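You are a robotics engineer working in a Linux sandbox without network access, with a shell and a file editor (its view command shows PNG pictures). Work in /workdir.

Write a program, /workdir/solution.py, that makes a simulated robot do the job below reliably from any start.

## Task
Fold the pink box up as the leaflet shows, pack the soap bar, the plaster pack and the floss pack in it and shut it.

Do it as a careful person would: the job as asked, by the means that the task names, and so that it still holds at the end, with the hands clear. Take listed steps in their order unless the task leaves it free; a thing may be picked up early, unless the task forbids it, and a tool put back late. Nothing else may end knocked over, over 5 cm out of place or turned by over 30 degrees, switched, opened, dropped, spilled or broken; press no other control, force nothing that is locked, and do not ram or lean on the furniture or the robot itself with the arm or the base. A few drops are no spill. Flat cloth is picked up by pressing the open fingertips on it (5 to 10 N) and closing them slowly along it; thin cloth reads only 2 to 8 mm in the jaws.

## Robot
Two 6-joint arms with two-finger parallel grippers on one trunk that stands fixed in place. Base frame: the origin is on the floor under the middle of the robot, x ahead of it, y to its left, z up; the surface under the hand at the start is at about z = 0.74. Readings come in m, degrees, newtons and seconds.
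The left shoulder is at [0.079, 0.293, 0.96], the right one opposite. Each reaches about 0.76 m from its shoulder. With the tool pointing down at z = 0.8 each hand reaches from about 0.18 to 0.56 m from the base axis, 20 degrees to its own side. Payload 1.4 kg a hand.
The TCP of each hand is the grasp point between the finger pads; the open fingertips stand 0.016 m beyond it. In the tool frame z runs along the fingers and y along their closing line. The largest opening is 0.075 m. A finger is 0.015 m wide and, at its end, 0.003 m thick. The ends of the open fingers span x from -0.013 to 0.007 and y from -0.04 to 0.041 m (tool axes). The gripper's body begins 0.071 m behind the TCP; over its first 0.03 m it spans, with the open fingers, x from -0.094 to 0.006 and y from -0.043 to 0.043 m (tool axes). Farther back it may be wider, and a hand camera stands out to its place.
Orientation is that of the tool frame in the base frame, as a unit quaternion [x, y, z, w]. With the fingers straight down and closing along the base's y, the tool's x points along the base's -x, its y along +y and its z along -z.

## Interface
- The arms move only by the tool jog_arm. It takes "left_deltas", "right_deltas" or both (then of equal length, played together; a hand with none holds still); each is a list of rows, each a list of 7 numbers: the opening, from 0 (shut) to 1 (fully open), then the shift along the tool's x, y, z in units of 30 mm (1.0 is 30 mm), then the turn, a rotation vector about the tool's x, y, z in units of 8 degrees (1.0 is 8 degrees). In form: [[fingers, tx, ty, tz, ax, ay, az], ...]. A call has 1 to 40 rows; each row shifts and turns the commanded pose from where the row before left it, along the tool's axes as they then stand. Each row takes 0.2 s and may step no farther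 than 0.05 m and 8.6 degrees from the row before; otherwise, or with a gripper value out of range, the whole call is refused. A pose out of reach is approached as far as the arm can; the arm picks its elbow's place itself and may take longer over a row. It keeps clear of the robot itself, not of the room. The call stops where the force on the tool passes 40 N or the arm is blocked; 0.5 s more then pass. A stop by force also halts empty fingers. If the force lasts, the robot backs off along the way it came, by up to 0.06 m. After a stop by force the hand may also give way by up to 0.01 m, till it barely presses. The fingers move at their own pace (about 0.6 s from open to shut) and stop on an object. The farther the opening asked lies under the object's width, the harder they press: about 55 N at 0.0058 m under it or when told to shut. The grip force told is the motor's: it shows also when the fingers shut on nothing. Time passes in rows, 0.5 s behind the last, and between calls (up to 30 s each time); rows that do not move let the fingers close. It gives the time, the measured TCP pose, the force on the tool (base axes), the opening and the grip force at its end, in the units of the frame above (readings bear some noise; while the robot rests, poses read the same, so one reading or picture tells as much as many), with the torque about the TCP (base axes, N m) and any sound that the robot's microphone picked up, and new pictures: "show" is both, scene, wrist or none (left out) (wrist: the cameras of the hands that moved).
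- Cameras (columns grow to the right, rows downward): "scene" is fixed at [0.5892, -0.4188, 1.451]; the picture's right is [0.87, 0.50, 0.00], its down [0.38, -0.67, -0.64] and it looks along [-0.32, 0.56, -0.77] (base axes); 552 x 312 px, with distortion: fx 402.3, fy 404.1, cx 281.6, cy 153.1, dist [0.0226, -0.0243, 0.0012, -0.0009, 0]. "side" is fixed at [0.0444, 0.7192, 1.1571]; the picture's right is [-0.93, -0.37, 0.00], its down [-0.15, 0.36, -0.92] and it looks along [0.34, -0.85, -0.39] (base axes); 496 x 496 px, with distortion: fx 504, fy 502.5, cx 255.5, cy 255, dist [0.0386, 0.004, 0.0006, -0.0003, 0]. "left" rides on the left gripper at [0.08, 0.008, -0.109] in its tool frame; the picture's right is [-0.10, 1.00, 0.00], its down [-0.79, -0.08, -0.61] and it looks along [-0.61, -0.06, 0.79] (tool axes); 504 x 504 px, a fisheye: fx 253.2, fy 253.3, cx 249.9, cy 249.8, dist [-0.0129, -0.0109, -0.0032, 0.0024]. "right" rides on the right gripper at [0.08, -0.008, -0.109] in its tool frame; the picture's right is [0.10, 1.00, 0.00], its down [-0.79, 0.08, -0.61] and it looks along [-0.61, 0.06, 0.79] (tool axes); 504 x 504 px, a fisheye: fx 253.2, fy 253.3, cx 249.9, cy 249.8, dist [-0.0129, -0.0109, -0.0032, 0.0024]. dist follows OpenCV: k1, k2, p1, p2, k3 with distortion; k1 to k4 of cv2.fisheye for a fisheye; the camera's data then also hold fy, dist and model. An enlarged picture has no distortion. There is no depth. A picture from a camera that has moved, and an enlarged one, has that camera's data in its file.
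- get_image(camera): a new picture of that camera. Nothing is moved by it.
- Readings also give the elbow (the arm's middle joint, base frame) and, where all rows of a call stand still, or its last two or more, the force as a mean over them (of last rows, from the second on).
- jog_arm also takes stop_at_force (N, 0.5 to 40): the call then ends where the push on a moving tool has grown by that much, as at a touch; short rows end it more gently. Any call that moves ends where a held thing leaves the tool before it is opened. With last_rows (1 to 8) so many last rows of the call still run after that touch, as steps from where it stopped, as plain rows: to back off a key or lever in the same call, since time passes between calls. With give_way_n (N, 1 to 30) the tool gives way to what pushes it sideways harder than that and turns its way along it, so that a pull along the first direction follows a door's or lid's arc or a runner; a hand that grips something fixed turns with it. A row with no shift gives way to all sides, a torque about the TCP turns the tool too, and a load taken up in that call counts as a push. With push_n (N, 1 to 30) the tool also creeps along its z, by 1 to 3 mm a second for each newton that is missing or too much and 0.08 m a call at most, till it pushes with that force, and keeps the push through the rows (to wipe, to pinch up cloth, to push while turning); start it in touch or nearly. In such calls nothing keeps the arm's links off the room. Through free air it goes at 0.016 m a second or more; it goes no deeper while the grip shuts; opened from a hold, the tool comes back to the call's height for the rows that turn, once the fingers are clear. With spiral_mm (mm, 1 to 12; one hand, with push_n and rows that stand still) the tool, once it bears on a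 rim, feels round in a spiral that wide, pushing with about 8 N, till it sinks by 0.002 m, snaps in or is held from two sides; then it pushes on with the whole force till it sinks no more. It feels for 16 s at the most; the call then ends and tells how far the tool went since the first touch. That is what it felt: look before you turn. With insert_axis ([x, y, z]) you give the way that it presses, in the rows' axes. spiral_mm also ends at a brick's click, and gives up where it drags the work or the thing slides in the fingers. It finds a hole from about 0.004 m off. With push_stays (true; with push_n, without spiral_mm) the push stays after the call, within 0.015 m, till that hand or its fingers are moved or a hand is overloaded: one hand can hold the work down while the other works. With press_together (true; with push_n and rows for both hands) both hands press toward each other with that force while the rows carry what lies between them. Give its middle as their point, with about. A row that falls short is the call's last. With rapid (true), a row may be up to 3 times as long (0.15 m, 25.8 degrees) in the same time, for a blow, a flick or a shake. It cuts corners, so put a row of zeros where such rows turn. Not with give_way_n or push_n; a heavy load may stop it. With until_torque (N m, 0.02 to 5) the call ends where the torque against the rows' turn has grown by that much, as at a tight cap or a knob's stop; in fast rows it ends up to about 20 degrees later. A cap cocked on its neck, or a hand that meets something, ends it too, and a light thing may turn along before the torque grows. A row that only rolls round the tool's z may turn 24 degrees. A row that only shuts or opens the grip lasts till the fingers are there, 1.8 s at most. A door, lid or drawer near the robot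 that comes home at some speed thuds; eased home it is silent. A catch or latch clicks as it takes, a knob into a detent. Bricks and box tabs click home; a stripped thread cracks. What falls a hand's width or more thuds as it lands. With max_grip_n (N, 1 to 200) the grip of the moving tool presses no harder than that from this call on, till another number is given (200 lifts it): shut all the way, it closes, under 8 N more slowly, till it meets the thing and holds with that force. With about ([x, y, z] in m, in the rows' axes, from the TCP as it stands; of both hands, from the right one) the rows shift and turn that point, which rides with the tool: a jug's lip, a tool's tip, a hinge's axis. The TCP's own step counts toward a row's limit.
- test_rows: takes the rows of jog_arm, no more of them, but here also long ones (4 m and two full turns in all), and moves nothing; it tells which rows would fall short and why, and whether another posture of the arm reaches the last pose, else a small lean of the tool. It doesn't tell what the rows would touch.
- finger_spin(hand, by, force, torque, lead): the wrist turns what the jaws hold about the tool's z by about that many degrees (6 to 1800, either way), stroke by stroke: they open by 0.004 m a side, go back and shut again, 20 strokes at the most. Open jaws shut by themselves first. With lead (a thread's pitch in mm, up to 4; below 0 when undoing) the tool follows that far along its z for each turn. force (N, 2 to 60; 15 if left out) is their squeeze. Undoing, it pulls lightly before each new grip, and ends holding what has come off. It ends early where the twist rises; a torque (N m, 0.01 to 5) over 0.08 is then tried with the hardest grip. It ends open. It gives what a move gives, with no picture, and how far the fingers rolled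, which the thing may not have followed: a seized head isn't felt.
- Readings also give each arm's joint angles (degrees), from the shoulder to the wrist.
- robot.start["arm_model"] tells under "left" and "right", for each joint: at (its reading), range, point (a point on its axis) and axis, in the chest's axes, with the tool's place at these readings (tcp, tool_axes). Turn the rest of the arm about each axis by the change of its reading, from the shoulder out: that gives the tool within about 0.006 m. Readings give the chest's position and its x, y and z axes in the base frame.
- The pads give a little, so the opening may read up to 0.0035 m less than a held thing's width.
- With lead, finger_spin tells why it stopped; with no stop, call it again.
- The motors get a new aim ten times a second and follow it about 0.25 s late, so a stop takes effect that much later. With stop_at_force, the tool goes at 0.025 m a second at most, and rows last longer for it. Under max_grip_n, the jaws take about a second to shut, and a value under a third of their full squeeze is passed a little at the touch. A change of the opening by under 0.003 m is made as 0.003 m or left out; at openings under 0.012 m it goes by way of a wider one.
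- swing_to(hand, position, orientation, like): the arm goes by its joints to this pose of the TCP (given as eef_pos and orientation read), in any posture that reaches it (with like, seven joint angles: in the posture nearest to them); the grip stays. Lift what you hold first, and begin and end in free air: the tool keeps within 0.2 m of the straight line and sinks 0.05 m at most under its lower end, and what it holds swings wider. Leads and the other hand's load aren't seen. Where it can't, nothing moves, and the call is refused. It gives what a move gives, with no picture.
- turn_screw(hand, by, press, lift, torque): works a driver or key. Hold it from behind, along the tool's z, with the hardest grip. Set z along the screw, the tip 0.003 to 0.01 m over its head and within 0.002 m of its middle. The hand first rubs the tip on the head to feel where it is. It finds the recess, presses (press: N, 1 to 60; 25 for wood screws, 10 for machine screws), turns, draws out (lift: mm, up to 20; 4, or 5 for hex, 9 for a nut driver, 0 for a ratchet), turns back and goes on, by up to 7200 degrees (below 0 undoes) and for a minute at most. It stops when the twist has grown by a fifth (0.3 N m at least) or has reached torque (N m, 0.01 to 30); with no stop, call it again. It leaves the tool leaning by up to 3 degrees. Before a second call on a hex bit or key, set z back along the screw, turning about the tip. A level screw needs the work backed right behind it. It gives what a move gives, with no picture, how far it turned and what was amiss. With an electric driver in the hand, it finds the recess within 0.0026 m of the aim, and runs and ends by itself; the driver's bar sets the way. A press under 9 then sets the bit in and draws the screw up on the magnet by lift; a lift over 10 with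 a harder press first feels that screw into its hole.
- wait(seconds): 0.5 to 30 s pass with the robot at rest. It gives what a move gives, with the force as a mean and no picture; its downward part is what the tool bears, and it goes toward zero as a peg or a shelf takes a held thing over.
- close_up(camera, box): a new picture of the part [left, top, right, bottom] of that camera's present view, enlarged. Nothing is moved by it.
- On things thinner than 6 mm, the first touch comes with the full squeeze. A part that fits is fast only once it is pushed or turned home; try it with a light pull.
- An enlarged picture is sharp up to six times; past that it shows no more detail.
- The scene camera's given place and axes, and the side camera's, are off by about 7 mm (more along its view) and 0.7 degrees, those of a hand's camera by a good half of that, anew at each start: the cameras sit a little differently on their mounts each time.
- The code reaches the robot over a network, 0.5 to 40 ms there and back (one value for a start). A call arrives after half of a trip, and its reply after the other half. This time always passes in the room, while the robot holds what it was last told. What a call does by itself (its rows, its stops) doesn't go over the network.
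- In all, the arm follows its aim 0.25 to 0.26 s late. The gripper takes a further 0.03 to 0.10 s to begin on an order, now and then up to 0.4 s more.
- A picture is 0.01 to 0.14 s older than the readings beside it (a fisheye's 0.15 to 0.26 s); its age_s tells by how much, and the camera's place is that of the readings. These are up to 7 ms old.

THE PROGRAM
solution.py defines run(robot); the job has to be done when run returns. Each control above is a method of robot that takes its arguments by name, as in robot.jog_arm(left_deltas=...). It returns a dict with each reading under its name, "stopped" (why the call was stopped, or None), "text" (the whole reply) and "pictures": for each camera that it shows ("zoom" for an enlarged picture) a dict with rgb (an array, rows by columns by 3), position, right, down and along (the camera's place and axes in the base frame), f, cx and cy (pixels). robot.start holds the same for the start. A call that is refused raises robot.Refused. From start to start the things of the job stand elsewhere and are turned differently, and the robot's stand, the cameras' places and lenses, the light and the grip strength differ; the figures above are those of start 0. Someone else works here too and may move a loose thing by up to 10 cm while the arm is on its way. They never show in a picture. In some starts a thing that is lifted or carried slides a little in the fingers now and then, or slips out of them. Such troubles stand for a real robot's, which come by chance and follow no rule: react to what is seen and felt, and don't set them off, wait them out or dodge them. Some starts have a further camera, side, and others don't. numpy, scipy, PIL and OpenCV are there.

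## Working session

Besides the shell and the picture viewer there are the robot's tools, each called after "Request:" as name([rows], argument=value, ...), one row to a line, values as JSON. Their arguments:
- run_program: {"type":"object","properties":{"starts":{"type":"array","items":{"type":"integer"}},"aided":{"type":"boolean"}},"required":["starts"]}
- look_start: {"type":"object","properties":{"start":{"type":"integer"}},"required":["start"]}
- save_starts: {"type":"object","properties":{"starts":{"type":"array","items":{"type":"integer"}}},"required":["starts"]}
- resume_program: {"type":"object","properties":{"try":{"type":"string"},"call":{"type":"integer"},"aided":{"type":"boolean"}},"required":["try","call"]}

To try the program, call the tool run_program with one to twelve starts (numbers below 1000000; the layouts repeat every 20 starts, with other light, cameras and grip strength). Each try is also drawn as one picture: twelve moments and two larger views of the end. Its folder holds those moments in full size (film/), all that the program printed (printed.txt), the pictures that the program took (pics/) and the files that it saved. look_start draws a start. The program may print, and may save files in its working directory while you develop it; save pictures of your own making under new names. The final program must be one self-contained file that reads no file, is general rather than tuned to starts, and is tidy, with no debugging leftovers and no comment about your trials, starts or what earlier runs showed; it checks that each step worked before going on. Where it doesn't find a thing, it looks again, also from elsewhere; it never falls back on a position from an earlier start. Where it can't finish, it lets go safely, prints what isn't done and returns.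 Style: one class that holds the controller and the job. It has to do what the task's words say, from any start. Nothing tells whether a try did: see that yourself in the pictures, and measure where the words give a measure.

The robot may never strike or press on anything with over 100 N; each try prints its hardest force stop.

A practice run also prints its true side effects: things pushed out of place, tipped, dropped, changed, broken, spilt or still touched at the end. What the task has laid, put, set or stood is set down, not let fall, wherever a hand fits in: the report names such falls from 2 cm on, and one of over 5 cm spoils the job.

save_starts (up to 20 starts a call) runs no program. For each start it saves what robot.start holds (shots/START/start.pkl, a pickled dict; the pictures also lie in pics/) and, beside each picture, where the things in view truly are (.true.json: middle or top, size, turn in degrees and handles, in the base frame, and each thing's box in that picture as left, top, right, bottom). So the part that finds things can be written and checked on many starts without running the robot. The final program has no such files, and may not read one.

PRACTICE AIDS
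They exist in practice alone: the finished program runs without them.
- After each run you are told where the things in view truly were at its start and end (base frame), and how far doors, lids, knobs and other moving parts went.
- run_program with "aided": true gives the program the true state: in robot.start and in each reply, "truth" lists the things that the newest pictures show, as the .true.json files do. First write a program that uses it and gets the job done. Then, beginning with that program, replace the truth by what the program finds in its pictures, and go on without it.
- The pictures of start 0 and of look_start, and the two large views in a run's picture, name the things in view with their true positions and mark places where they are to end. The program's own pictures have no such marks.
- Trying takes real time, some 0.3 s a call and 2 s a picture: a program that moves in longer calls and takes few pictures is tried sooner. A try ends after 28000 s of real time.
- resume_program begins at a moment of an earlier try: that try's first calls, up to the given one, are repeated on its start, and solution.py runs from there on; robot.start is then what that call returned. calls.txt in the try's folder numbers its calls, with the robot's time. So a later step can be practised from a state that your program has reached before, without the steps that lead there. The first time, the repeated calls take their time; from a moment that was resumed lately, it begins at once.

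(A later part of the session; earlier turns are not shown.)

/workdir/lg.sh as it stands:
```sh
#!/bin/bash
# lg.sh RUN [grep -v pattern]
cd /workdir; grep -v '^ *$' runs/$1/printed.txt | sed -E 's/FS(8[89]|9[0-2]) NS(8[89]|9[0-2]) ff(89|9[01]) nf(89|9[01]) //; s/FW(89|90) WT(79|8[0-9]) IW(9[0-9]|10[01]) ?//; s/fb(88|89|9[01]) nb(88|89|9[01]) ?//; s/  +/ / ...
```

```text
truly, at the start (base frame, m): pink box middle [0.481, -0.008, 0.741], turned 10.0 degrees; soap bar middle [0.652, 0.114, 0.75], turned -86.0 degrees; pink box inside top [0.48, -0.007, 0.743], turned 10.0 degrees; plaster pack middle [0.661, 0.0, 0.749], turned -90.0 degrees; floss pack middle [0.661, -0.11, 0.749], turned -88.0 degrees; pink box left lid wing middle [0.346, 0.182, 0.741], turned to 0.0 degrees (shut 90.0, open 0.0); pink box left back ear middle [0.354, 0.077, 0.741], turned to 0.0 degrees (shut 90.0, open 0.0); pink box left front ear middle [0.389, -0.133, 0.741], turned to -0.0 degrees (shut 90.0, open 0.0); pink box left side middle [0.371, -0.027, 0.741], turned to 0.0 degrees (shut 90.0, open 0.0); pink box lid middle [0.446, 0.196, 0.741], turned to 0.0 degrees (shut 90.0, open 0.0); pink box back wall middle [0.463, 0.096, 0.741], turned to -0.0 degrees (shut 90.0, open 0.0); pink box front wall middle [0.499, -0.113, 0.741], turned to -0.0 degrees (shut 90.0, open 0.0); pink box wall top middle [0.503, -0.141, 0.741], turned to -0.0 degrees (shut 90.0, open 0.0); pink box lid flap middle [0.43, 0.291, 0.741], turned to 0.0 degrees (shut 90.0, open 0.0); pink box inner wall middle [0.508, -0.168, 0.741], turned to 0.0 degrees (shut 90.0, open 0.0); pink box right lid wing middle [0.545, 0.216, 0.741], turned to 0.0 degrees (shut 90.0, open 0.0)
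truly, at the end (base frame, m): pink box middle [0.481, -0.008, 0.741], turned 10.0 degrees; soap bar middle [0.652, 0.114, 0.75], turned -86.0 degrees; pink box inside top [0.48, -0.007, 0.743], turned 10.0 degrees; plaster pack middle [0.661, 0.0, 0.749], turned -90.0 degrees; floss pack middle [0.661, -0.11, 0.749], turned -88.0 degrees; thread guard middle [0.387, -0.437, 0.762], turned 0.0 degrees; pink box lid flap middle [0.43, 0.291, 0.741], turned to 0.0 degrees (shut 90.0, open 0.0); thread guard middle [0.387, -0.523, 0.762], turned 0.0 degrees; pink box left lid wing middle [0.346, 0.182, 0.741], turned to 0.0 degrees (shut 90.0, open 0.0); thread guard middle [0.473, -0.437, 0.756], turned 0.0 degrees; guard board middle [0.43, -0.48, 0.752], turned -90.0 degrees; pink box lid middle [0.446, 0.196, 0.741], turned to 0.0 degrees (shut 90.0, open 0.0); thread guard middle [0.473, -0.523, 0.756], turned 0.0 degrees; pink box left front ear middle [0.389, -0.133, 0.741], turned to -0.0 degrees (shut 90.0, open 0.0); pink box left back ear middle [0.354, 0.077, 0.741], turned to 0.0 degrees (shut 90.0, open 0.0); pink box inner wall middle [0.508, -0.168, 0.741], turned to 0.0 degrees (shut 90.0, open 0.0)
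truly, parts that move: pink box left lid wing turns from 90 (shut) to 0 (open) degrees: 0 at the start, 0 to 0 on the way, 0 at the end; pink box left back ear turns from 90 (shut) to 0 (open) degrees: 0 at the start, 0 to 0 on the way, 0 at the end; pink box left front ear turns from 90 (shut) to 0 (open) degrees: -0 at the start, -0 to -0 on the way, -0 at the end; pink box left side turns from 90 (shut) to 0 (open) degrees: 0 at the start, 0 to 0 on the way, 0 at the end; pink box lid turns from 90 (shut) to 0 (open) degrees: 0 at the start, 0 to 0 on the way, 0 at the end; pink box back wall turns from 90 (shut) to 0 (open) degrees: -0 at the start, -0 to -0 on the way, -0 at the end; pink box front wall turns from 90 (shut) to 0 (open) degrees: -0 at the start, -0 to -0 on the way, -0 at the end; pink box wall top turns from 90 (shut) to 0 (open) degrees: -0 at the start, -0 to -0 on the way, -0 at the end

start 126: the program ran to its end; ended at 1115 s after 726 calls; force stops 1, the hardest at 40 N; side effects: none; picture: runs/085_start126/film.png
truly, at the start (base frame, m): pink box middle [0.288, 0.081, 0.741], turned 23.0 degrees; soap bar middle [0.502, 0.191, 0.75], turned -96.0 degrees; pink box inside top [0.287, 0.083, 0.743], turned 23.0 degrees; plaster pack middle [0.505, 0.039, 0.749], turned -98.0 degrees; floss pack middle [0.453, -0.12, 0.749], turned -66.0 degrees; pink box left front ear middle [0.229, -0.061, 0.741], turned to -0.0 degrees (shut 90.0, open 0.0); pink box back wall middle [0.245, 0.179, 0.741], turned to -0.0 degrees (shut 90.0, open 0.0); pink box wall top middle [0.341, -0.042, 0.741], turned to -0.0 degrees (shut 90.0, open 0.0); pink box inner wall middle [0.352, -0.067, 0.741], turned to -0.0 degrees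 (shut 90.0, open 0.0); pink box front wall middle [0.33, -0.016, 0.741], turned to -0.0 degrees (shut 90.0, open 0.0); pink box right back ear middle [0.347, 0.222, 0.741], turned to 0.0 degrees (shut 90.0, open 0.0); pink box right side middle [0.39, 0.126, 0.741], turned to 0.0 degrees (shut 90.0, open 0.0); pink box left side middle [0.186, 0.037, 0.741], turned to 0.0 degrees (shut 90.0, open 0.0); pink box lid middle [0.205, 0.271, 0.741], turned to -0.0 degrees (shut 90.0, open 0.0); pink box right lid wing middle [0.297, 0.315, 0.741], turned to 0.0 degrees (shut 90.0, open 0.0); pink box left back ear middle [0.144, 0.134, 0.741], turned to 0.0 degrees (shut 90.0, open 0.0)
truly, at the end (base frame, m): pink box middle [0.341, -0.049, 0.741], turned 1.0 degrees; soap bar middle [0.336, -0.007, 0.753], turned 2.0 degrees; pink box inside top [0.341, -0.047, 0.743], turned 1.0 degrees; plaster pack middle [0.304, -0.074, 0.752], turned 1.0 degrees; floss pack middle [0.379, -0.077, 0.752], turned -179.0 degrees; thread guard middle [0.323, -0.387, 0.756], turned 0.0 degrees; thread guard middle [0.237, -0.387, 0.762], turned 0.0 degrees; guard board middle [0.28, -0.43, 0.752], turned -90.0 degrees; thread guard middle [0.323, -0.473, 0.756], turned 0.0 degrees; thread guard middle [0.237, -0.473, 0.762], turned 0.0 degrees; spare wheel middle [0.44, -0.37, 0.752], turned 0.0 degrees; spare wheel middle [0.44, -0.495, 0.752], turned 0.0 degrees; pink box wall top middle [0.343, -0.127, 0.791], turned to 79.9 degrees (shut 90.0, open 0.0); pink box left front ear middle [0.285, -0.128, 0.766], turned to 89.6 degrees (shut 90.0, open 0.0); pink box front wall middle [0.343, -0.13, 0.766], turned to 89.5 degrees (shut 90.0, open 0.0); pink box inner wall middle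 [0.343, -0.123, 0.768], turned to 99.2 degrees (shut 90.0, open 0.0)
truly, parts that move: pink box left front ear turns from 90 (shut) to 0 (open) degrees: -0 at the start, -5.3 to 166.1 on the way, 89.6 at the end; pink box back wall turns from 90 (shut) to 0 (open) degrees: -0 at the start, -1.9 to 90.7 on the way, 87.6 at the end; pink box wall top turns from 90 (shut) to 0 (open) degrees: -0 at the start, -0.5 to 80.5 on the way, 79.9 at the end; pink box inner wall turns from 90 (shut) to 0 (open) degrees: -0 at the start, -0.2 to 125.7 on the way, 99.2 at the end; pink box front wall turns from 90 (shut) to 0 (open) degrees: -0 at the start, -0.1 to 90.7 on the way, 89.5 at the end; pink box right back ear turns from 90 (shut) to 0 (open) degrees: 0 at the start, -2 to 165.2 on the way, 89.5 at the end; pink box right side turns from 90 (shut) to 0 (open) degrees: 0 at the start, 0 to 135.3 on the way, 90.6 at the end; pink box left side turns from 90 (shut) to 0 (open) degrees: 0 at the start, 0 to 137.1 on the way, 89.7 at the end

start 127: the program ran to its end; ended at 1064 s after 686 calls; force stops 0; side effects: none; picture: runs/085_start127/film.png
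truly, at the start (base frame, m): pink box middle [0.272, 0.03, 0.741], turned 17.0 degrees; soap bar middle [0.498, 0.164, 0.75], turned -96.0 degrees; pink box inside top [0.272, 0.031, 0.743], turned 17.0 degrees; plaster pack middle [0.497, 0.064, 0.749], turned -101.0 degrees; floss pack middle [0.455, -0.178, 0.749], turned -124.0 degrees; pink box front wall middle [0.304, -0.072, 0.741], turned to -0.0 degrees (shut 90.0, open 0.0); pink box wall top middle [0.312, -0.098, 0.741], turned to -0.0 degrees (shut 90.0, open 0.0); pink box inner wall middle [0.32, -0.125, 0.741], turned to -0.0 degrees (shut 90.0, open 0.0); pink box right back ear middle [0.347, 0.164, 0.741], turned to 0.0 degrees (shut 90.0, open 0.0); pink box back wall middle [0.24, 0.131, 0.741], turned to -0.0 degrees (shut 90.0, open 0.0); pink box right side middle [0.378, 0.063, 0.741], turned to 0.0 degrees (shut 90.0, open 0.0); pink box right front ear middle [0.41, -0.04, 0.741], turned to -0.0 degrees (shut 90.0, open 0.0); pink box left front ear middle [0.198, -0.106, 0.741], turned to -0.0 degrees (shut 90.0, open 0.0); pink box right lid wing middle [0.306, 0.261, 0.741], turned to 0.0 degrees (shut 90.0, open 0.0); pink box lid middle [0.21, 0.227, 0.741], turned to -0.0 degrees (shut 90.0, open 0.0); pink box left side middle [0.166, -0.004, 0.741], turned to 0.0 degrees (shut 90.0, open 0.0)
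truly, at the end (base frame, m): pink box middle [0.339, -0.045, 0.741], turned 2.0 degrees; soap bar middle [0.332, -0.003, 0.753], turned 2.0 degrees; pink box inside top [0.339, -0.043, 0.743], turned 2.0 degrees; plaster pack middle [0.304, -0.069, 0.752], turned 1.0 degrees; floss pack middle [0.375, -0.073, 0.752], turned -178.0 degrees; thread guard middle [0.237, -0.387, 0.762], turned 0.0 degrees; thread guard middle [0.323, -0.387, 0.756], turned 0.0 degrees; guard board middle [0.28, -0.43, 0.752], turned -90.0 degrees; thread guard middle [0.237, -0.473, 0.762], turned 0.0 degrees; thread guard middle [0.323, -0.473, 0.756], turned 0.0 degrees; spare wheel middle [0.44, -0.37, 0.752], turned 0.0 degrees; spare wheel middle [0.44, -0.495, 0.752], turned 0.0 degrees; pink box wall top middle [0.341, -0.123, 0.791], turned to 80.7 degrees (shut 90.0, open 0.0); pink box left front ear middle [0.284, -0.125, 0.766], turned to 89.6 degrees (shut 90.0, open 0.0); pink box front wall middle [0.341, -0.126, 0.766], turned to 89.5 degrees (shut 90.0, open 0.0); pink box inner wall middle [0.341, -0.119, 0.767], turned to 98.3 degrees (shut 90.0, open 0.0)
truly, parts that move: pink box front wall turns from 90 (shut) to 0 (open) degrees: -0 at the start, -0.2 to 90.8 on the way, 89.5 at the end; pink box wall top turns from 90 (shut) to 0 (open) degrees: -0 at the start, -0.4 to 81.5 on the way, 80.7 at the end; pink box inner wall turns from 90 (shut) to 0 (open) degrees: -0 at the start, -0 to 126.3 on the way, 98.3 at the end; pink box right back ear turns from 90 (shut) to 0 (open) degrees: 0 at the start, -2.1 to 167.3 on the way, 89.5 at the end; pink box back wall turns from 90 (shut) to 0 (open) degrees: -0 at the start, -1.6 to 90.7 on the way, 87.6 at the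 end; pink box right side turns from 90 (shut) to 0 (open) degrees: 0 at the start, 0 to 135.4 on the way, 90.9 at the end; pink box right front ear turns from 90 (shut) to 0 (open) degrees: -0 at the start, -2.2 to 165.4 on the way, 89.6 at the end; pink box left front ear turns from 90 (shut) to 0 (open) degrees: -0 at the start, -6.5 to 165.1 on the way, 89.6 at the end

start 128: the program ran to its end; ended at 1110 s after 704 calls; force stops 0; side effects: none; picture: runs/085_start128/film.png
truly, at the start (base frame, m): pink box middle [0.388, 0.067, 0.741], turned -7.0 degrees; soap bar middle [0.6, 0.198, 0.75], turned -83.0 degrees; pink box inside top [0.388, 0.069, 0.743], turned -7.0 degrees; plaster pack middle [0.589, 0.036, 0.749], turned -93.0 degrees; floss pack middle [0.52, -0.118, 0.749], turned 55.0 degrees; pink box left back ear middle [0.29, 0.185, 0.741], turned to 0.0 degrees (shut 90.0, open 0.0); pink box left front ear middle [0.265, -0.027, 0.741], turned to -0.0 degrees (shut 90.0, open 0.0); pink box left side middle [0.278, 0.08, 0.741], turned to 0.0 degrees (shut 90.0, open 0.0); pink box left lid wing middle [0.312, 0.288, 0.741], turned to 0.0 degrees (shut 90.0, open 0.0); pink box wall top middle [0.373, -0.066, 0.741], turned to -0.0 degrees (shut 90.0, open 0.0); pink box back wall middle [0.4, 0.173, 0.741], turned to -0.0 degrees (shut 90.0, open 0.0); pink box front wall middle [0.376, -0.038, 0.741], turned to -0.0 degrees (shut 90.0, open 0.0); pink box inner wall middle [0.37, -0.093, 0.741], turned to 0.0 degrees (shut 90.0, open 0.0); pink box lid middle [0.412, 0.273, 0.741], turned to 0.0 degrees (shut 90.0, open 0.0); pink box right front ear middle [0.486, -0.052, 0.741], turned to -0.0 degrees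 (shut 90.0, open 0.0); pink box right back ear middle [0.51, 0.16, 0.741], turned to 0.0 degrees (shut 90.0, open 0.0)
truly, at the end (base frame, m): pink box middle [0.365, -0.051, 0.741], turned 4.0 degrees; soap bar middle [0.359, -0.008, 0.753], turned 5.0 degrees; pink box inside top [0.365, -0.049, 0.743], turned 4.0 degrees; plaster pack middle [0.334, -0.075, 0.752], turned 3.0 degrees; floss pack middle [0.4, -0.076, 0.752], turned 4.0 degrees; thread guard middle [0.337, -0.387, 0.762], turned 0.0 degrees; thread guard middle [0.337, -0.473, 0.762], turned 0.0 degrees; guard board middle [0.38, -0.43, 0.752], turned -90.0 degrees; thread guard middle [0.423, -0.387, 0.756], turned 0.0 degrees; thread guard middle [0.423, -0.473, 0.756], turned 0.0 degrees; pink box wall top middle [0.371, -0.129, 0.791], turned to 81.2 degrees (shut 90.0, open 0.0); pink box left front ear middle [0.314, -0.133, 0.766], turned to 89.6 degrees (shut 90.0, open 0.0); pink box front wall middle [0.371, -0.132, 0.766], turned to 89.5 degrees (shut 90.0, open 0.0); pink box inner wall middle [0.371, -0.125, 0.767], turned to 97.9 degrees (shut 90.0, open 0.0); pink box lid flap middle [0.37, -0.121, 0.764], turned to 84.9 degrees (shut 90.0, open 0.0); spare wheel middle [0.54, -0.37, 0.752], turned 0.0 degrees
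truly, parts that move: pink box left back ear turns from 90 (shut) to 0 (open) degrees: 0 at the start, -1.5 to 161.5 on the way, 89.7 at the end; pink box left front ear turns from 90 (shut) to 0 (open) degrees: -0 at the start, -1.5 to 165.8 on the way, 89.6 at the end; pink box left side turns from 90 (shut) to 0 (open) degrees: 0 at the start, 0 to 135 on the way, 89.7 at the end; pink box left lid wing turns from 90 (shut) to 0 (open) degrees: 0 at the start, 0 to 155 on the way, 90.4 at the end; pink box wall top turns from 90 (shut) to 0 (open) degrees: -0 at the start, -0.1 to 81.9 on the way, 81.2 at the end; pink box back wall turns from 90 (shut) to 0 (open) degrees: -0 at the start, -1.6 to 90.7 on the way, 87.6 at the end; pink box front wall turns from 90 (shut) to 0 (open) degrees: -0 at the start, -0.1 to 90.7 on the way, 89.5 at the end; pink box inner wall turns from 90 (shut) to 0 (open) degrees: 0 at the start, -0.1 to 125.7 on the way, 97.9 at the end

start 130: the program ran to its end; ended at 1100 s after 704 calls; force stops 0; side effects: none; picture: runs/085_start130/film.png
truly, at the start (base frame, m): pink box middle [0.356, -0.039, 0.741], turned 28.0 degrees; soap bar middle [0.549, 0.044, 0.75], turned -102.0 degrees; pink box inside top [0.356, -0.038, 0.743], turned 28.0 degrees; plaster pack middle [0.561, -0.1, 0.749], turned -90.0 degrees; floss pack middle [0.492, -0.272, 0.749], turned 1.0 degrees; pink box back wall middle [0.306, 0.054, 0.741], turned to -0.0 degrees (shut 90.0, open 0.0); pink box left front ear middle [0.309, -0.186, 0.741], turned to -0.0 degrees (shut 90.0, open 0.0); pink box right back ear middle [0.405, 0.106, 0.741], turned to 0.0 degrees (shut 90.0, open 0.0); pink box lid middle [0.259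, 0.144, 0.741], turned to -0.0 degrees (shut 90.0, open 0.0); pink box wall top middle [0.419, -0.158, 0.741], turned to -0.0 degrees (shut 90.0, open 0.0); pink box inner wall middle [0.432, -0.182, 0.741], turned to -0.0 degrees (shut 90.0, open 0.0); pink box front wall middle [0.406, -0.133, 0.741], turned to -0.0 degrees (shut 90.0, open 0.0); pink box right lid wing middle [0.346, 0.194, 0.741], turned to 0.0 degrees (shut 90.0, open 0.0); pink box left back ear middle [0.209, 0.002, 0.741], turned to 0.0 degrees (shut 90.0, open 0.0); pink box left side middle [0.258, -0.092, 0.741], turned to 0.0 degrees (shut 90.0, open 0.0); pink box right side middle [0.454, 0.013, 0.741], turned to 0.0 degrees (shut 90.0, open 0.0)
truly, at the end (base frame, m): pink box middle [0.358, -0.044, 0.741], turned 7.0 degrees; soap bar middle [0.349, -0.005, 0.753], turned 7.0 degrees; pink box inside top [0.358, -0.043, 0.743], turned 7.0 degrees; plaster pack middle [0.326, -0.078, 0.752], turned -175.0 degrees; floss pack middle [0.395, -0.067, 0.752], turned 8.0 degrees; thread guard middle [0.287, -0.537, 0.762], turned 0.0 degrees; thread guard middle [0.373, -0.537, 0.756], turned 0.0 degrees; teal t-shirt middle [0.445, 0.513, 0.762], its own corners (two of the hem, then the upper outer ends) [[0.389, 0.467, 0.756], [0.392, 0.499, 0.741], [0.448, 0.484, 0.741], [0.391, 0.616, 0.741]], the middle of its top edge [0.479, 0.528, 0.744], 23% lying open; pink box wall top middle [0.368, -0.122, 0.791], turned to 80.5 degrees (shut 90.0, open 0.0); pink box left front ear middle [0.311, -0.13, 0.766], turned to 89.6 degrees (shut 90.0, open 0.0); pink box front wall middle [0.369, -0.126, 0.766], turned to 89.5 degrees (shut 90.0, open 0.0); guard board middle [0.33, -0.58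, 0.752], turned -90.0 degrees; pink box inner wall middle [0.368, -0.119, 0.767], turned to 98.5 degrees (shut 90.0, open 0.0); pink box lid flap middle [0.367, -0.114, 0.764], turned to 84.8 degrees (shut 90.0, open 0.0); spare wheel middle [0.49, -0.52, 0.752], turned 0.0 degrees; thread guard middle [0.287, -0.623, 0.762], turned 0.0 degrees
truly, parts that move: pink box back wall turns from 90 (shut) to 0 (open) degrees: -0 at the start, -1.6 to 90.7 on the way, 87.6 at the end; pink box left front ear turns from 90 (shut) to 0 (open) degrees: -0 at the start, -4.1 to 164.7 on the way, 89.6 at the end; pink box right back ear turns from 90 (shut) to 0 (open) degrees: 0 at the start, -1.7 to 163.5 on the way, 89.5 at the end; pink box lid turns from 90 (shut) to 0 (open) degrees: -0 at the start, -2.9 to 94.9 on the way, 94.9 at the end; pink box wall top turns from 90 (shut) to 0 (open) degrees: -0 at the start, -0.4 to 82.4 on the way, 80.5 at the end; pink box inner wall turns from 90 (shut) to 0 (open) degrees: -0 at the start, -0 to 126.5 on the way, 98.5 at the end; pink box front wall turns from 90 (shut) to 0 (open) degrees: -0 at the start, -0.2 to 90.8 on the way, 89.5 at the end; pink box right lid wing turns from 90 (shut) to 0 (open) degrees: 0 at the start, 0 to 156.3 on the way, 91.3 at the end

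start 131: the program ran to its end; ended at 1213 s after 737 calls; force stops 0; side effects: none; picture: runs/085_start131/film.png
truly, at the start (base frame, m): pink box middle [0.471, 0.019, 0.741], turned 14.0 degrees; soap bar middle [0.65, 0.125, 0.75], turned -75.0 degrees; pink box inside top [0.471, 0.021, 0.743], turned 14.0 degrees; plaster pack middle [0.661, -0.05, 0.749], turned -90.0 degrees; floss pack middle [0.617, -0.254, 0.749], turned 51.0 degrees; pink box left front ear middle [0.389, -0.112, 0.741], turned to -0.0 degrees (shut 90.0, open 0.0); pink box left back ear middle [0.338, 0.095, 0.741], turned to 0.0 degrees (shut 90.0, open 0.0); pink box left lid wing middle [0.322, 0.199, 0.741], turned to 0.0 degrees (shut 90.0, open 0.0); pink box left side middle [0.363, -0.008, 0.741], turned to 0.0 degrees (shut 90.0, open 0.0); pink box back wall middle [0.445, 0.122, 0.741], turned to -0.0 degrees (shut 90.0, open 0.0); pink box lid middle [0.421, 0.22, 0.741], turned to 0.0 degrees (shut 90.0, open 0.0); pink box front wall middle [0.497, -0.084, 0.741], turned to -0.0 degrees (shut 90.0, open 0.0); pink box wall top middle [0.504, -0.111, 0.741], turned to -0.0 degrees (shut 90.0, open 0.0); pink box inner wall middle [0.51, -0.138, 0.741], turned to 0.0 degrees (shut 90.0, open 0.0); pink box lid flap middle [0.398, 0.314, 0.741], turned to 0.0 degrees (shut 90.0, open 0.0); pink box right lid wing middle [0.518, 0.248, 0.741], turned to 0.0 degrees (shut 90.0, open 0.0)
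truly, at the end (base frame, m): pink box middle [0.406, -0.044, 0.741], turned 13.0 degrees; soap bar middle [0.394, -0.004, 0.753], turned 13.0 degrees; pink box inside top [0.406, -0.042, 0.743], turned 13.0 degrees; plaster pack middle [0.376, -0.081, 0.752], turned -168.0 degrees; floss pack middle [0.446, -0.063, 0.752], turned 13.0 degrees; thread guard middle [0.387, -0.487, 0.762], turned 0.0 degrees; thread guard middle [0.473, -0.487, 0.756], turned 0.0 degrees; pink box left front ear middle [0.368, -0.133, 0.766], turned to 89.6 degrees (shut 90.0, open 0.0); guard board middle [0.43, -0.53, 0.752], turned -90.0 degrees; thread guard middle [0.387, -0.573, 0.762], turned 0.0 degrees; pink box wall top middle [0.424, -0.121, 0.791], turned to 79.8 degrees (shut 90.0, open 0.0); pink box front wall middle [0.425, -0.124, 0.766], turned to 89.5 degrees (shut 90.0, open 0.0); pink box inner wall middle [0.423, -0.117, 0.768], turned to 99.2 degrees (shut 90.0, open 0.0); pink box lid flap middle [0.422, -0.112, 0.764], turned to 84.9 degrees (shut 90.0, open 0.0); thread guard middle [0.473, -0.573, 0.756], turned 0.0 degrees; pink box left side middle [0.322, -0.063, 0.766], turned to 89.7 degrees (shut 90.0, open 0.0)
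truly, parts that move: pink box left front ear turns from 90 (shut) to 0 (open) degrees: -0 at the start, -5.5 to 169 on the way, 89.6 at the end; pink box left back ear turns from 90 (shut) to 0 (open) degrees: 0 at the start, -5.5 to 165.5 on the way, 89.8 at the end; pink box left lid wing turns from 90 (shut) to 0 (open) degrees: 0 at the start, 0 to 154.9 on the way, 90.4 at the end; pink box left side turns from 90 (shut) to 0 (open) degrees: 0 at the start, 0 to 137.2 on the way, 89.7 at the end; pink box back wall turns from 90 (shut) to 0 (open) degrees: -0 at the start, -1.6 to 90.7 on the way, 87.6 at the end; pink box lid turns from 90 (shut) to 0 (open) degrees: 0 at the start, -5.4 to 94.9 on the way, 94.9 at the end; pink box front wall turns from 90 (shut) to 0 (open) degrees: -0 at the start, -0.1 to 90.7 on the way, 89.5 at the end; pink box wall top turns from 90 (shut) to 0 (open) degrees: -0 at the start, -0.2 to 83.4 on the way, 79.8 at the end

start 133: the program ran to its end; ended at 1387 s after 823 calls; force stops 0; side effects: none; picture: runs/085_start133/film.png
truly, at the start (base frame, m): pink box middle [0.444, -0.187, 0.741], turned 15.0 degrees; soap bar middle [0.65, 0.018, 0.75], turned -101.0 degrees; pink box inside top [0.444, -0.185, 0.743], turned 15.0 degrees; plaster pack middle [0.644, 0.134, 0.749], turned 22.0 degrees; floss pack middle [0.633, -0.109, 0.749], turned -99.0 degrees; pink box left side middle [0.337, -0.217, 0.741], turned to 0.0 degrees (shut 90.0, open 0.0); pink box left front ear middle [0.366, -0.32, 0.741], turned to -0.0 degrees (shut 90.0, open 0.0); pink box left back ear middle [0.309, -0.115, 0.741], turned to 0.0 degrees (shut 90.0, open 0.0); pink box front wall middle [0.472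, -0.29, 0.741], turned to -0.0 degrees (shut 90.0, open 0.0); pink box wall top middle [0.48, -0.316, 0.741], turned to -0.0 degrees (shut 90.0, open 0.0); pink box back wall middle [0.416, -0.085, 0.741], turned to -0.0 degrees (shut 90.0, open 0.0); pink box inner wall middle [0.487, -0.343, 0.741], turned to -0.0 degrees (shut 90.0, open 0.0); pink box left lid wing middle [0.291, -0.011, 0.741], turned to 0.0 degrees (shut 90.0, open 0.0); pink box right side middle [0.551, -0.158, 0.741], turned to 0.0 degrees (shut 90.0, open 0.0); pink box lid middle [0.389, 0.013, 0.741], turned to -0.0 degrees (shut 90.0, open 0.0); pink box right front ear middle [0.58, -0.261, 0.741], turned to -0.0 degrees (shut 90.0, open 0.0)
truly, at the end (base frame, m): pink box middle [0.401, -0.036, 0.741], turned 15.0 degrees; soap bar middle [0.387, -0.002, 0.753], turned -165.0 degrees; pink box inside top [0.4, -0.035, 0.743], turned 15.0 degrees; plaster pack middle [0.374, -0.068, 0.752], turned 15.0 degrees; floss pack middle [0.445, -0.055, 0.752], turned -76.0 degrees; thread guard middle [0.387, -0.537, 0.762], turned 0.0 degrees; pink box left front ear middle [0.366, -0.127, 0.766], turned to 89.6 degrees (shut 90.0, open 0.0); pink box wall top middle [0.421, -0.112, 0.791], turned to 80.8 degrees (shut 90.0, open 0.0); thread guard middle [0.473, -0.537, 0.756], turned 0.0 degrees; pink box front wall middle [0.422, -0.115, 0.766], turned to 89.5 degrees (shut 90.0, open 0.0); pink box inner wall middle [0.42, -0.108, 0.767], turned to 98.2 degrees (shut 90.0, open 0.0); guard board middle [0.43, -0.58, 0.752], turned -90.0 degrees; pink box lid flap middle [0.419, -0.104, 0.764], turned to 84.9 degrees (shut 90.0, open 0.0); thread guard middle [0.387, -0.623, 0.762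], turned 0.0 degrees; pink box left side middle [0.317, -0.059, 0.766], turned to 89.7 degrees (shut 90.0, open 0.0); pink box left lid wing middle [0.32, -0.053, 0.768], turned to 90.3 degrees (shut 90.0, open 0.0)
truly, parts that move: pink box left side turns from 90 (shut) to 0 (open) degrees: 0 at the start, 0 to 137.4 on the way, 89.7 at the end; pink box left front ear turns from 90 (shut) to 0 (open) degrees: -0 at the start, -5.9 to 163.7 on the way, 89.6 at the end; pink box left back ear turns from 90 (shut) to 0 (open) degrees: 0 at the start, -5.9 to 167.3 on the way, 89.8 at the end; pink box front wall turns from 90 (shut) to 0 (open) degrees: -0 at the start, -0.1 to 90.7 on the way, 89.5 at the end; pink box wall top turns from 90 (shut) to 0 (open) degrees: -0 at the start, -0.4 to 81.5 on the way, 80.8 at the end; pink box back wall turns from 90 (shut) to 0 (open) degrees: -0 at the start, -1.6 to 90.7 on the way, 87.6 at the end; pink box inner wall turns from 90 (shut) to 0 (open) degrees: -0 at the start, -0.1 to 126.9 on the way, 98.2 at the end; pink box left lid wing turns from 90 (shut) to 0 (open) degrees: 0 at the start, 0 to 154.9 on the way, 90.3 at the end

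start 135: the program ran to its end; ended at 1113 s after 704 calls; force stops 0; side effects: none; picture: runs/085_start135/film.png
truly, at the start (base frame, m): pink box middle [0.427, -0.083, 0.741], turned 4.0 degrees; soap bar middle [0.649, 0.071, 0.75], turned -92.0 degrees; pink box inside top [0.427, -0.081, 0.743], turned 4.0 degrees; plaster pack middle [0.625, -0.111, 0.749], turned -117.0 degrees; floss pack middle [0.577, -0.261, 0.749], turned -77.0 degrees; pink box left front ear middle [0.324, -0.197, 0.741], turned to -0.0 degrees (shut 90.0, open 0.0); pink box left back ear middle [0.309, 0.015, 0.741], turned to 0.0 degrees (shut 90.0, open 0.0); pink box left lid wing middle [0.312, 0.12, 0.741], turned to 0.0 degrees (shut 90.0, open 0.0); pink box front wall middle [0.434, -0.189, 0.741], turned to -0.0 degrees (shut 90.0, open 0.0); pink box wall top middle [0.436, -0.216, 0.741], turned to -0.0 degrees (shut 90.0, open 0.0); pink box left side middle [0.316, -0.09, 0.741], turned to 0.0 degrees (shut 90.0, open 0.0); pink box inner wall middle [0.438, -0.244, 0.741], turned to 0.0 degrees (shut 90.0, open 0.0); pink box back wall middle [0.42, 0.023, 0.741], turned to -0.0 degrees (shut 90.0, open 0.0); pink box lid middle [0.413, 0.124, 0.741], turned to 0.0 degrees (shut 90.0, open 0.0); pink box right front ear middle [0.545, -0.182, 0.741], turned to -0.0 degrees (shut 90.0, open 0.0); pink box lid flap middle [0.406, 0.22, 0.741], turned to 0.0 degrees (shut 90.0, open 0.0)
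truly, at the end (base frame, m): pink box middle [0.409, -0.041, 0.741], turned 12.0 degrees; soap bar middle [0.396, -0.001, 0.753], turned 12.0 degrees; pink box inside top [0.408, -0.039, 0.743], turned 12.0 degrees; plaster pack middle [0.379, -0.077, 0.752], turned -167.0 degrees; floss pack middle [0.448, -0.06, 0.752], turned 12.0 degrees; thread guard middle [0.387, -0.537, 0.762], turned 0.0 degrees; pink box left front ear middle [0.37, -0.13, 0.766], turned to 89.6 degrees (shut 90.0, open 0.0); pink box wall top middle [0.426, -0.117, 0.791], turned to 81.1 degrees (shut 90.0, open 0.0); thread guard middle [0.473, -0.537, 0.756], turned 0.0 degrees; pink box front wall middle [0.426, -0.121, 0.766], turned to 89.5 degrees (shut 90.0, open 0.0); guard board middle [0.43, -0.58, 0.752], turned -90.0 degrees; pink box inner wall middle [0.425, -0.114, 0.767], turned to 98.0 degrees (shut 90.0, open 0.0); thread guard middle [0.387, -0.623, 0.762], turned 0.0 degrees; pink box lid flap middle [0.424, -0.109, 0.764], turned to 84.9 degrees (shut 90.0, open 0.0); teal t-shirt middle [0.545, 0.513, 0.762], its own corners (two of the hem, then the upper outer ends) [[0.489, 0.467, 0.756], [0.492, 0.499, 0.741], [0.548, 0.484, 0.741], [0.491, 0.616, 0.741]], the middle of its top edge [0.579, 0.528, 0.744], 23% lying open; pink box left side middle [0.324, -0.059, 0.766], turned to 89.7 degrees (shut 90.0, open 0.0)
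truly, parts that move: pink box left front ear turns from 90 (shut) to 0 (open) degrees: -0 at the start, -6.4 to 163.4 on the way, 89.6 at the end; pink box left back ear turns from 90 (shut) to 0 (open) degrees: 0 at the start, -6.3 to 160.2 on the way, 89.8 at the end; pink box left lid wing turns from 90 (shut) to 0 (open) degrees: 0 at the start, 0 to 154.7 on the way, 90.2 at the end; pink box front wall turns from 90 (shut) to 0 (open) degrees: -0 at the start, -0.1 to 90.7 on the way, 89.5 at the end; pink box wall top turns from 90 (shut) to 0 (open) degrees: -0 at the start, -0.5 to 81.8 on the way, 81.1 at the end; pink box left side turns from 90 (shut) to 0 (open) degrees: 0 at the start, 0 to 137.6 on the way, 89.7 at the end; pink box inner wall turns from 90 (shut) to 0 (open) degrees: 0 at the start, 0 to 126.6 on the way, 98 at the end; pink box back wall turns from 90 (shut) to 0 (open) degrees: -0 at the start, -1.6 to 90.7 on the way, 87.6 at the end

start 137: the program ran to its end; ended at 1103 s after 716 calls; force stops 0; side effects: none; picture: runs/085_start137/film.png
truly, at the start (base frame, m): pink box middle [0.322, -0.004, 0.741], turned 10.0 degrees; soap bar middle [0.502, 0.074, 0.75], turned -99.0 degrees; pink box inside top [0.322, -0.002, 0.743], turned 10.0 degrees; plaster pack middle [0.51, -0.026, 0.749], turned -94.0 degrees; floss pack middle [0.47, -0.231, 0.749], turned -68.0 degrees; pink box back wall middle [0.304, 0.101, 0.741], turned to -0.0 degrees (shut 90.0, open 0.0); pink box right back ear middle [0.413, 0.119, 0.741], turned to 0.0 degrees (shut 90.0, open 0.0); pink box right side middle [0.432, 0.015, 0.741], turned to 0.0 degrees (shut 90.0, open 0.0); pink box lid middle [0.287, 0.2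, 0.741], turned to 0.0 degrees (shut 90.0, open 0.0); pink box left back ear middle [0.195, 0.081, 0.741], turned to 0.0 degrees (shut 90.0, open 0.0); pink box left side middle [0.212, -0.023, 0.741], turned to 0.0 degrees (shut 90.0, open 0.0); pink box right lid wing middle [0.386, 0.221, 0.741], turned to 0.0 degrees (shut 90.0, open 0.0); pink box left lid wing middle [0.187, 0.186, 0.741], turned to 0.0 degrees (shut 90.0, open 0.0); pink box wall top middle [0.345, -0.136, 0.741], turned to -0.0 degrees (shut 90.0, open 0.0); pink box front wall middle [0.34, -0.109, 0.741], turned to -0.0 degrees (shut 90.0, open 0.0); pink box inner wall middle [0.349, -0.163, 0.741], turned to 0.0 degrees (shut 90.0, open 0.0)
truly, at the end (base frame, m): pink box middle [0.342, -0.045, 0.741], turned 5.0 degrees; soap bar middle [0.331, -0.002, 0.753], turned 5.0 degrees; pink box inside top [0.342, -0.044, 0.743], turned 5.0 degrees; plaster pack middle [0.308, -0.079, 0.752], turned -175.0 degrees; floss pack middle [0.38, -0.071, 0.752], turned 5.0 degrees; thread guard middle [0.323, -0.487, 0.756], turned 0.0 degrees; thread guard middle [0.237, -0.487, 0.762], turned 0.0 degrees; guard board middle [0.28, -0.53, 0.752], turned -90.0 degrees; spare wheel middle [0.44, -0.47, 0.752], turned 0.0 degrees; pink box wall top middle [0.349, -0.123, 0.791], turned to 80.5 degrees (shut 90.0, open 0.0); thread guard middle [0.323, -0.573, 0.756], turned 0.0 degrees; thread guard middle [0.237, -0.573, 0.762], turned 0.0 degrees; teal t-shirt middle [0.395, 0.563, 0.762], its own corners (two of the hem, then the upper outer ends) [[0.339, 0.517, 0.756], [0.342, 0.549, 0.741], [0.398, 0.534, 0.741], [0.341, 0.666, 0.741]], the middle of its top edge [0.429, 0.578, 0.744], 23%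 lying open; pink box left front ear middle [0.292, -0.128, 0.766], turned to 89.6 degrees (shut 90.0, open 0.0); pink box front wall middle [0.35, -0.127, 0.766], turned to 89.5 degrees (shut 90.0, open 0.0); pink box inner wall middle [0.349, -0.12, 0.767], turned to 98.5 degrees (shut 90.0, open 0.0)
truly, parts that move: pink box back wall turns from 90 (shut) to 0 (open) degrees: -0 at the start, -1.7 to 90.7 on the way, 87.6 at the end; pink box right back ear turns from 90 (shut) to 0 (open) degrees: 0 at the start, -2.2 to 165.8 on the way, 89.5 at the end; pink box right side turns from 90 (shut) to 0 (open) degrees: 0 at the start, 0 to 135.5 on the way, 90.1 at the end; pink box lid turns from 90 (shut) to 0 (open) degrees: 0 at the start, -3.8 to 94.9 on the way, 94.9 at the end; pink box left back ear turns from 90 (shut) to 0 (open) degrees: 0 at the start, -3.8 to 162.3 on the way, 89.8 at the end; pink box left side turns from 90 (shut) to 0 (open) degrees: 0 at the start, 0 to 136.4 on the way, 89.7 at the end; pink box right lid wing turns from 90 (shut) to 0 (open) degrees: 0 at the start, 0 to 156.1 on the way, 91.1 at the end; pink box left lid wing turns from 90 (shut) to 0 (open) degrees: 0 at the start, 0 to 154.4 on the way, 89.9 at the end
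```

```bash
cd /workdir; ls runs | tail -15; W=220 ./lg.sh 085_start124 | grep -v 'held thing' | grep -E 'MISHAP|Mishap|NOT DONE|look|CKPT' | head -40
```

```text
082_start89
083_start89
084_start89
085_start120
085_start121
085_start123
085_start124
085_start126
085_start127
085_start128
085_start130
085_start131
085_start133
085_start135
085_start137
 look #11 right calibrate: m[17] err[6.3 149.9 0. ] -178.2 hand[15.9 -8.4 15.4]
 look #14 right calibrate: m[56, 371] err[7.4 151.1 0. ] -178.2 hand[5.1 -1.3 0.1]
 look #17 right calibrate: m[37] err[5.2 151.5 0. ] -178.0 hand[0.4 -1.8 -2.6]
 look #20 right calibrate: m[33] err[5.7 150.6 0. ] -177.5 hand[1.2 -0.4 -0.6]
 look #23 right calibrate: m[16] err[6.4 151.2 0. ] -177.5 hand[-0.5 0.9 -1.2]
 look #27 left calibrate: m[51, 111] err[4.8 151.5 0. ] -177.4 hand[11.9 15.2 5.5]
 look #30 left calibrate: m[42, 4357] err[4.2 151.8 0. ] -177.3 hand[1.9 3.5 0.9]
 look #33 left calibrate: m[36] err[1.3 154.1 0. ] -177.2 hand[-4. 6.3 -3.9]
 look #36 left calibrate: m[21] err[-0.5 155.2 0. ] -177.0 hand[-0.3 1.9 2.7]
 look #39 left calibrate: m[31] err[0.1 154.8 0. ] -177.1 hand[2.9 -2.8 1.5]
 look #45 left look_down: m[90, 59] err[-12.2 152. 0. ] 174.5 hand[-0.4 -0. -0.5]
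 look #48 left look_down: m[57, 56] err[-13.7 150.6 0. ] 174.8 hand[-5.8 3.9 -4.3]
 look #52 right look_down: m[109, 56] err[-15.3 126.8 0. ] 176.6 hand[-0.7 -0. -1. ]
 72.8 #52 MISHAP Failed ['set_up', 'survey', 'find_goods', 'look_down', 'look', 'look']: box(481 -8 10.0 t0) 
Mishap: the box is not where it was.
 look #69 left calibrate: m[2] err[14.1 19.8 0. ] 0.4 hand[2. 4.1 -11.1]
 look #72 left calibrate: m[0] err[10.7 19.5 0. ] 0.7 hand[-5.2 1. -4.6]
 look #75 left calibrate: m[1] err[10.2 19.2 0. ] 0.8 hand[-1.2 3.4 -1.5]
 look #78 left calibrate: m[0] err[8.9 18.8 0. ] 1.0 hand[-1.6 -0.7 0.9]
 look #81 left calibrate: m[2] err[9. 17.6 0. ] 0.9 hand[0.6 1.4 -2.5]
 look #85 right calibrate: m[55, 6] err[5.3 -11.6 0. ] 1.4 hand[-1. 0.2 -10.5]
115.7 #85 MISHAP Failed ['set_up', 'calibrate', 'look', 'look']: box(481 -8 10.0 t0) 
Mishap: the box is not where it was.
 look #102 left calibrate: m[2] err[17.8 21.3 0. ] 0.4 hand[5.9 -0.3 -5.2]
 look #105 left calibrate: m[0] err[15.7 21.3 0. ] 0.7 hand[-1.6 1. -4.5]
 look #108 left calibrate: m[1] err[15.3 21.2 0. ] 0.7 hand[-1.2 2.2 -2.1]
 look #111 left calibrate: m[0] err[14.5 21. 0. ] 0.8 hand[-0.4 -0.4 0.8]
 look #114 left calibrate: m[2] err[14.3 20. 0. ] 0.9 hand[1.3 0.6 -2.9]
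 look #118 right calibrate: m[62, 6] err[0.4 -8.7 0. ] 1.6 hand[-1. 0.3 -9.4]
159.3 #118 MISHAP Failed ['set_up', 'calibrate', 'look', 'look']: box(481 -8 10.0 t0) 
Mishap: the box is not where it was.
 look #135 left calibrate: m[2] err[22.6 19.2 0. ] 0.7 hand[5. -1.3 -2.8]
 look #138 left calibrate: m[0] err[20.3 20.5 0. ] 0.8 hand[0.1 -0.3 -3.1]
 look #141 left calibrate: m[1] err[19.6 20.7 0. ] 0.8 hand[0.2 1.8 -0.7]
 look #144 left calibrate: m[0] err[18.6 20.7 0. ] 0.9 hand[-0.3 -0.4 1.2]
 look #147 left calibrate: m[2] err[17.8 20.2 0. ] 1.0 hand[1.7 0.1 -2.3]
 look #151 right calibrate: m[43, 5] err[-4. -4.2 0. ] 2.1 hand[-2.3 -0.2 -7.1]
202.1 #151 MISHAP Failed ['set_up', 'calibrate', 'look', 'look']: box(481 -8 10.0 t0) 
Mishap: the box is not where it was.
NOT DONE cal
```

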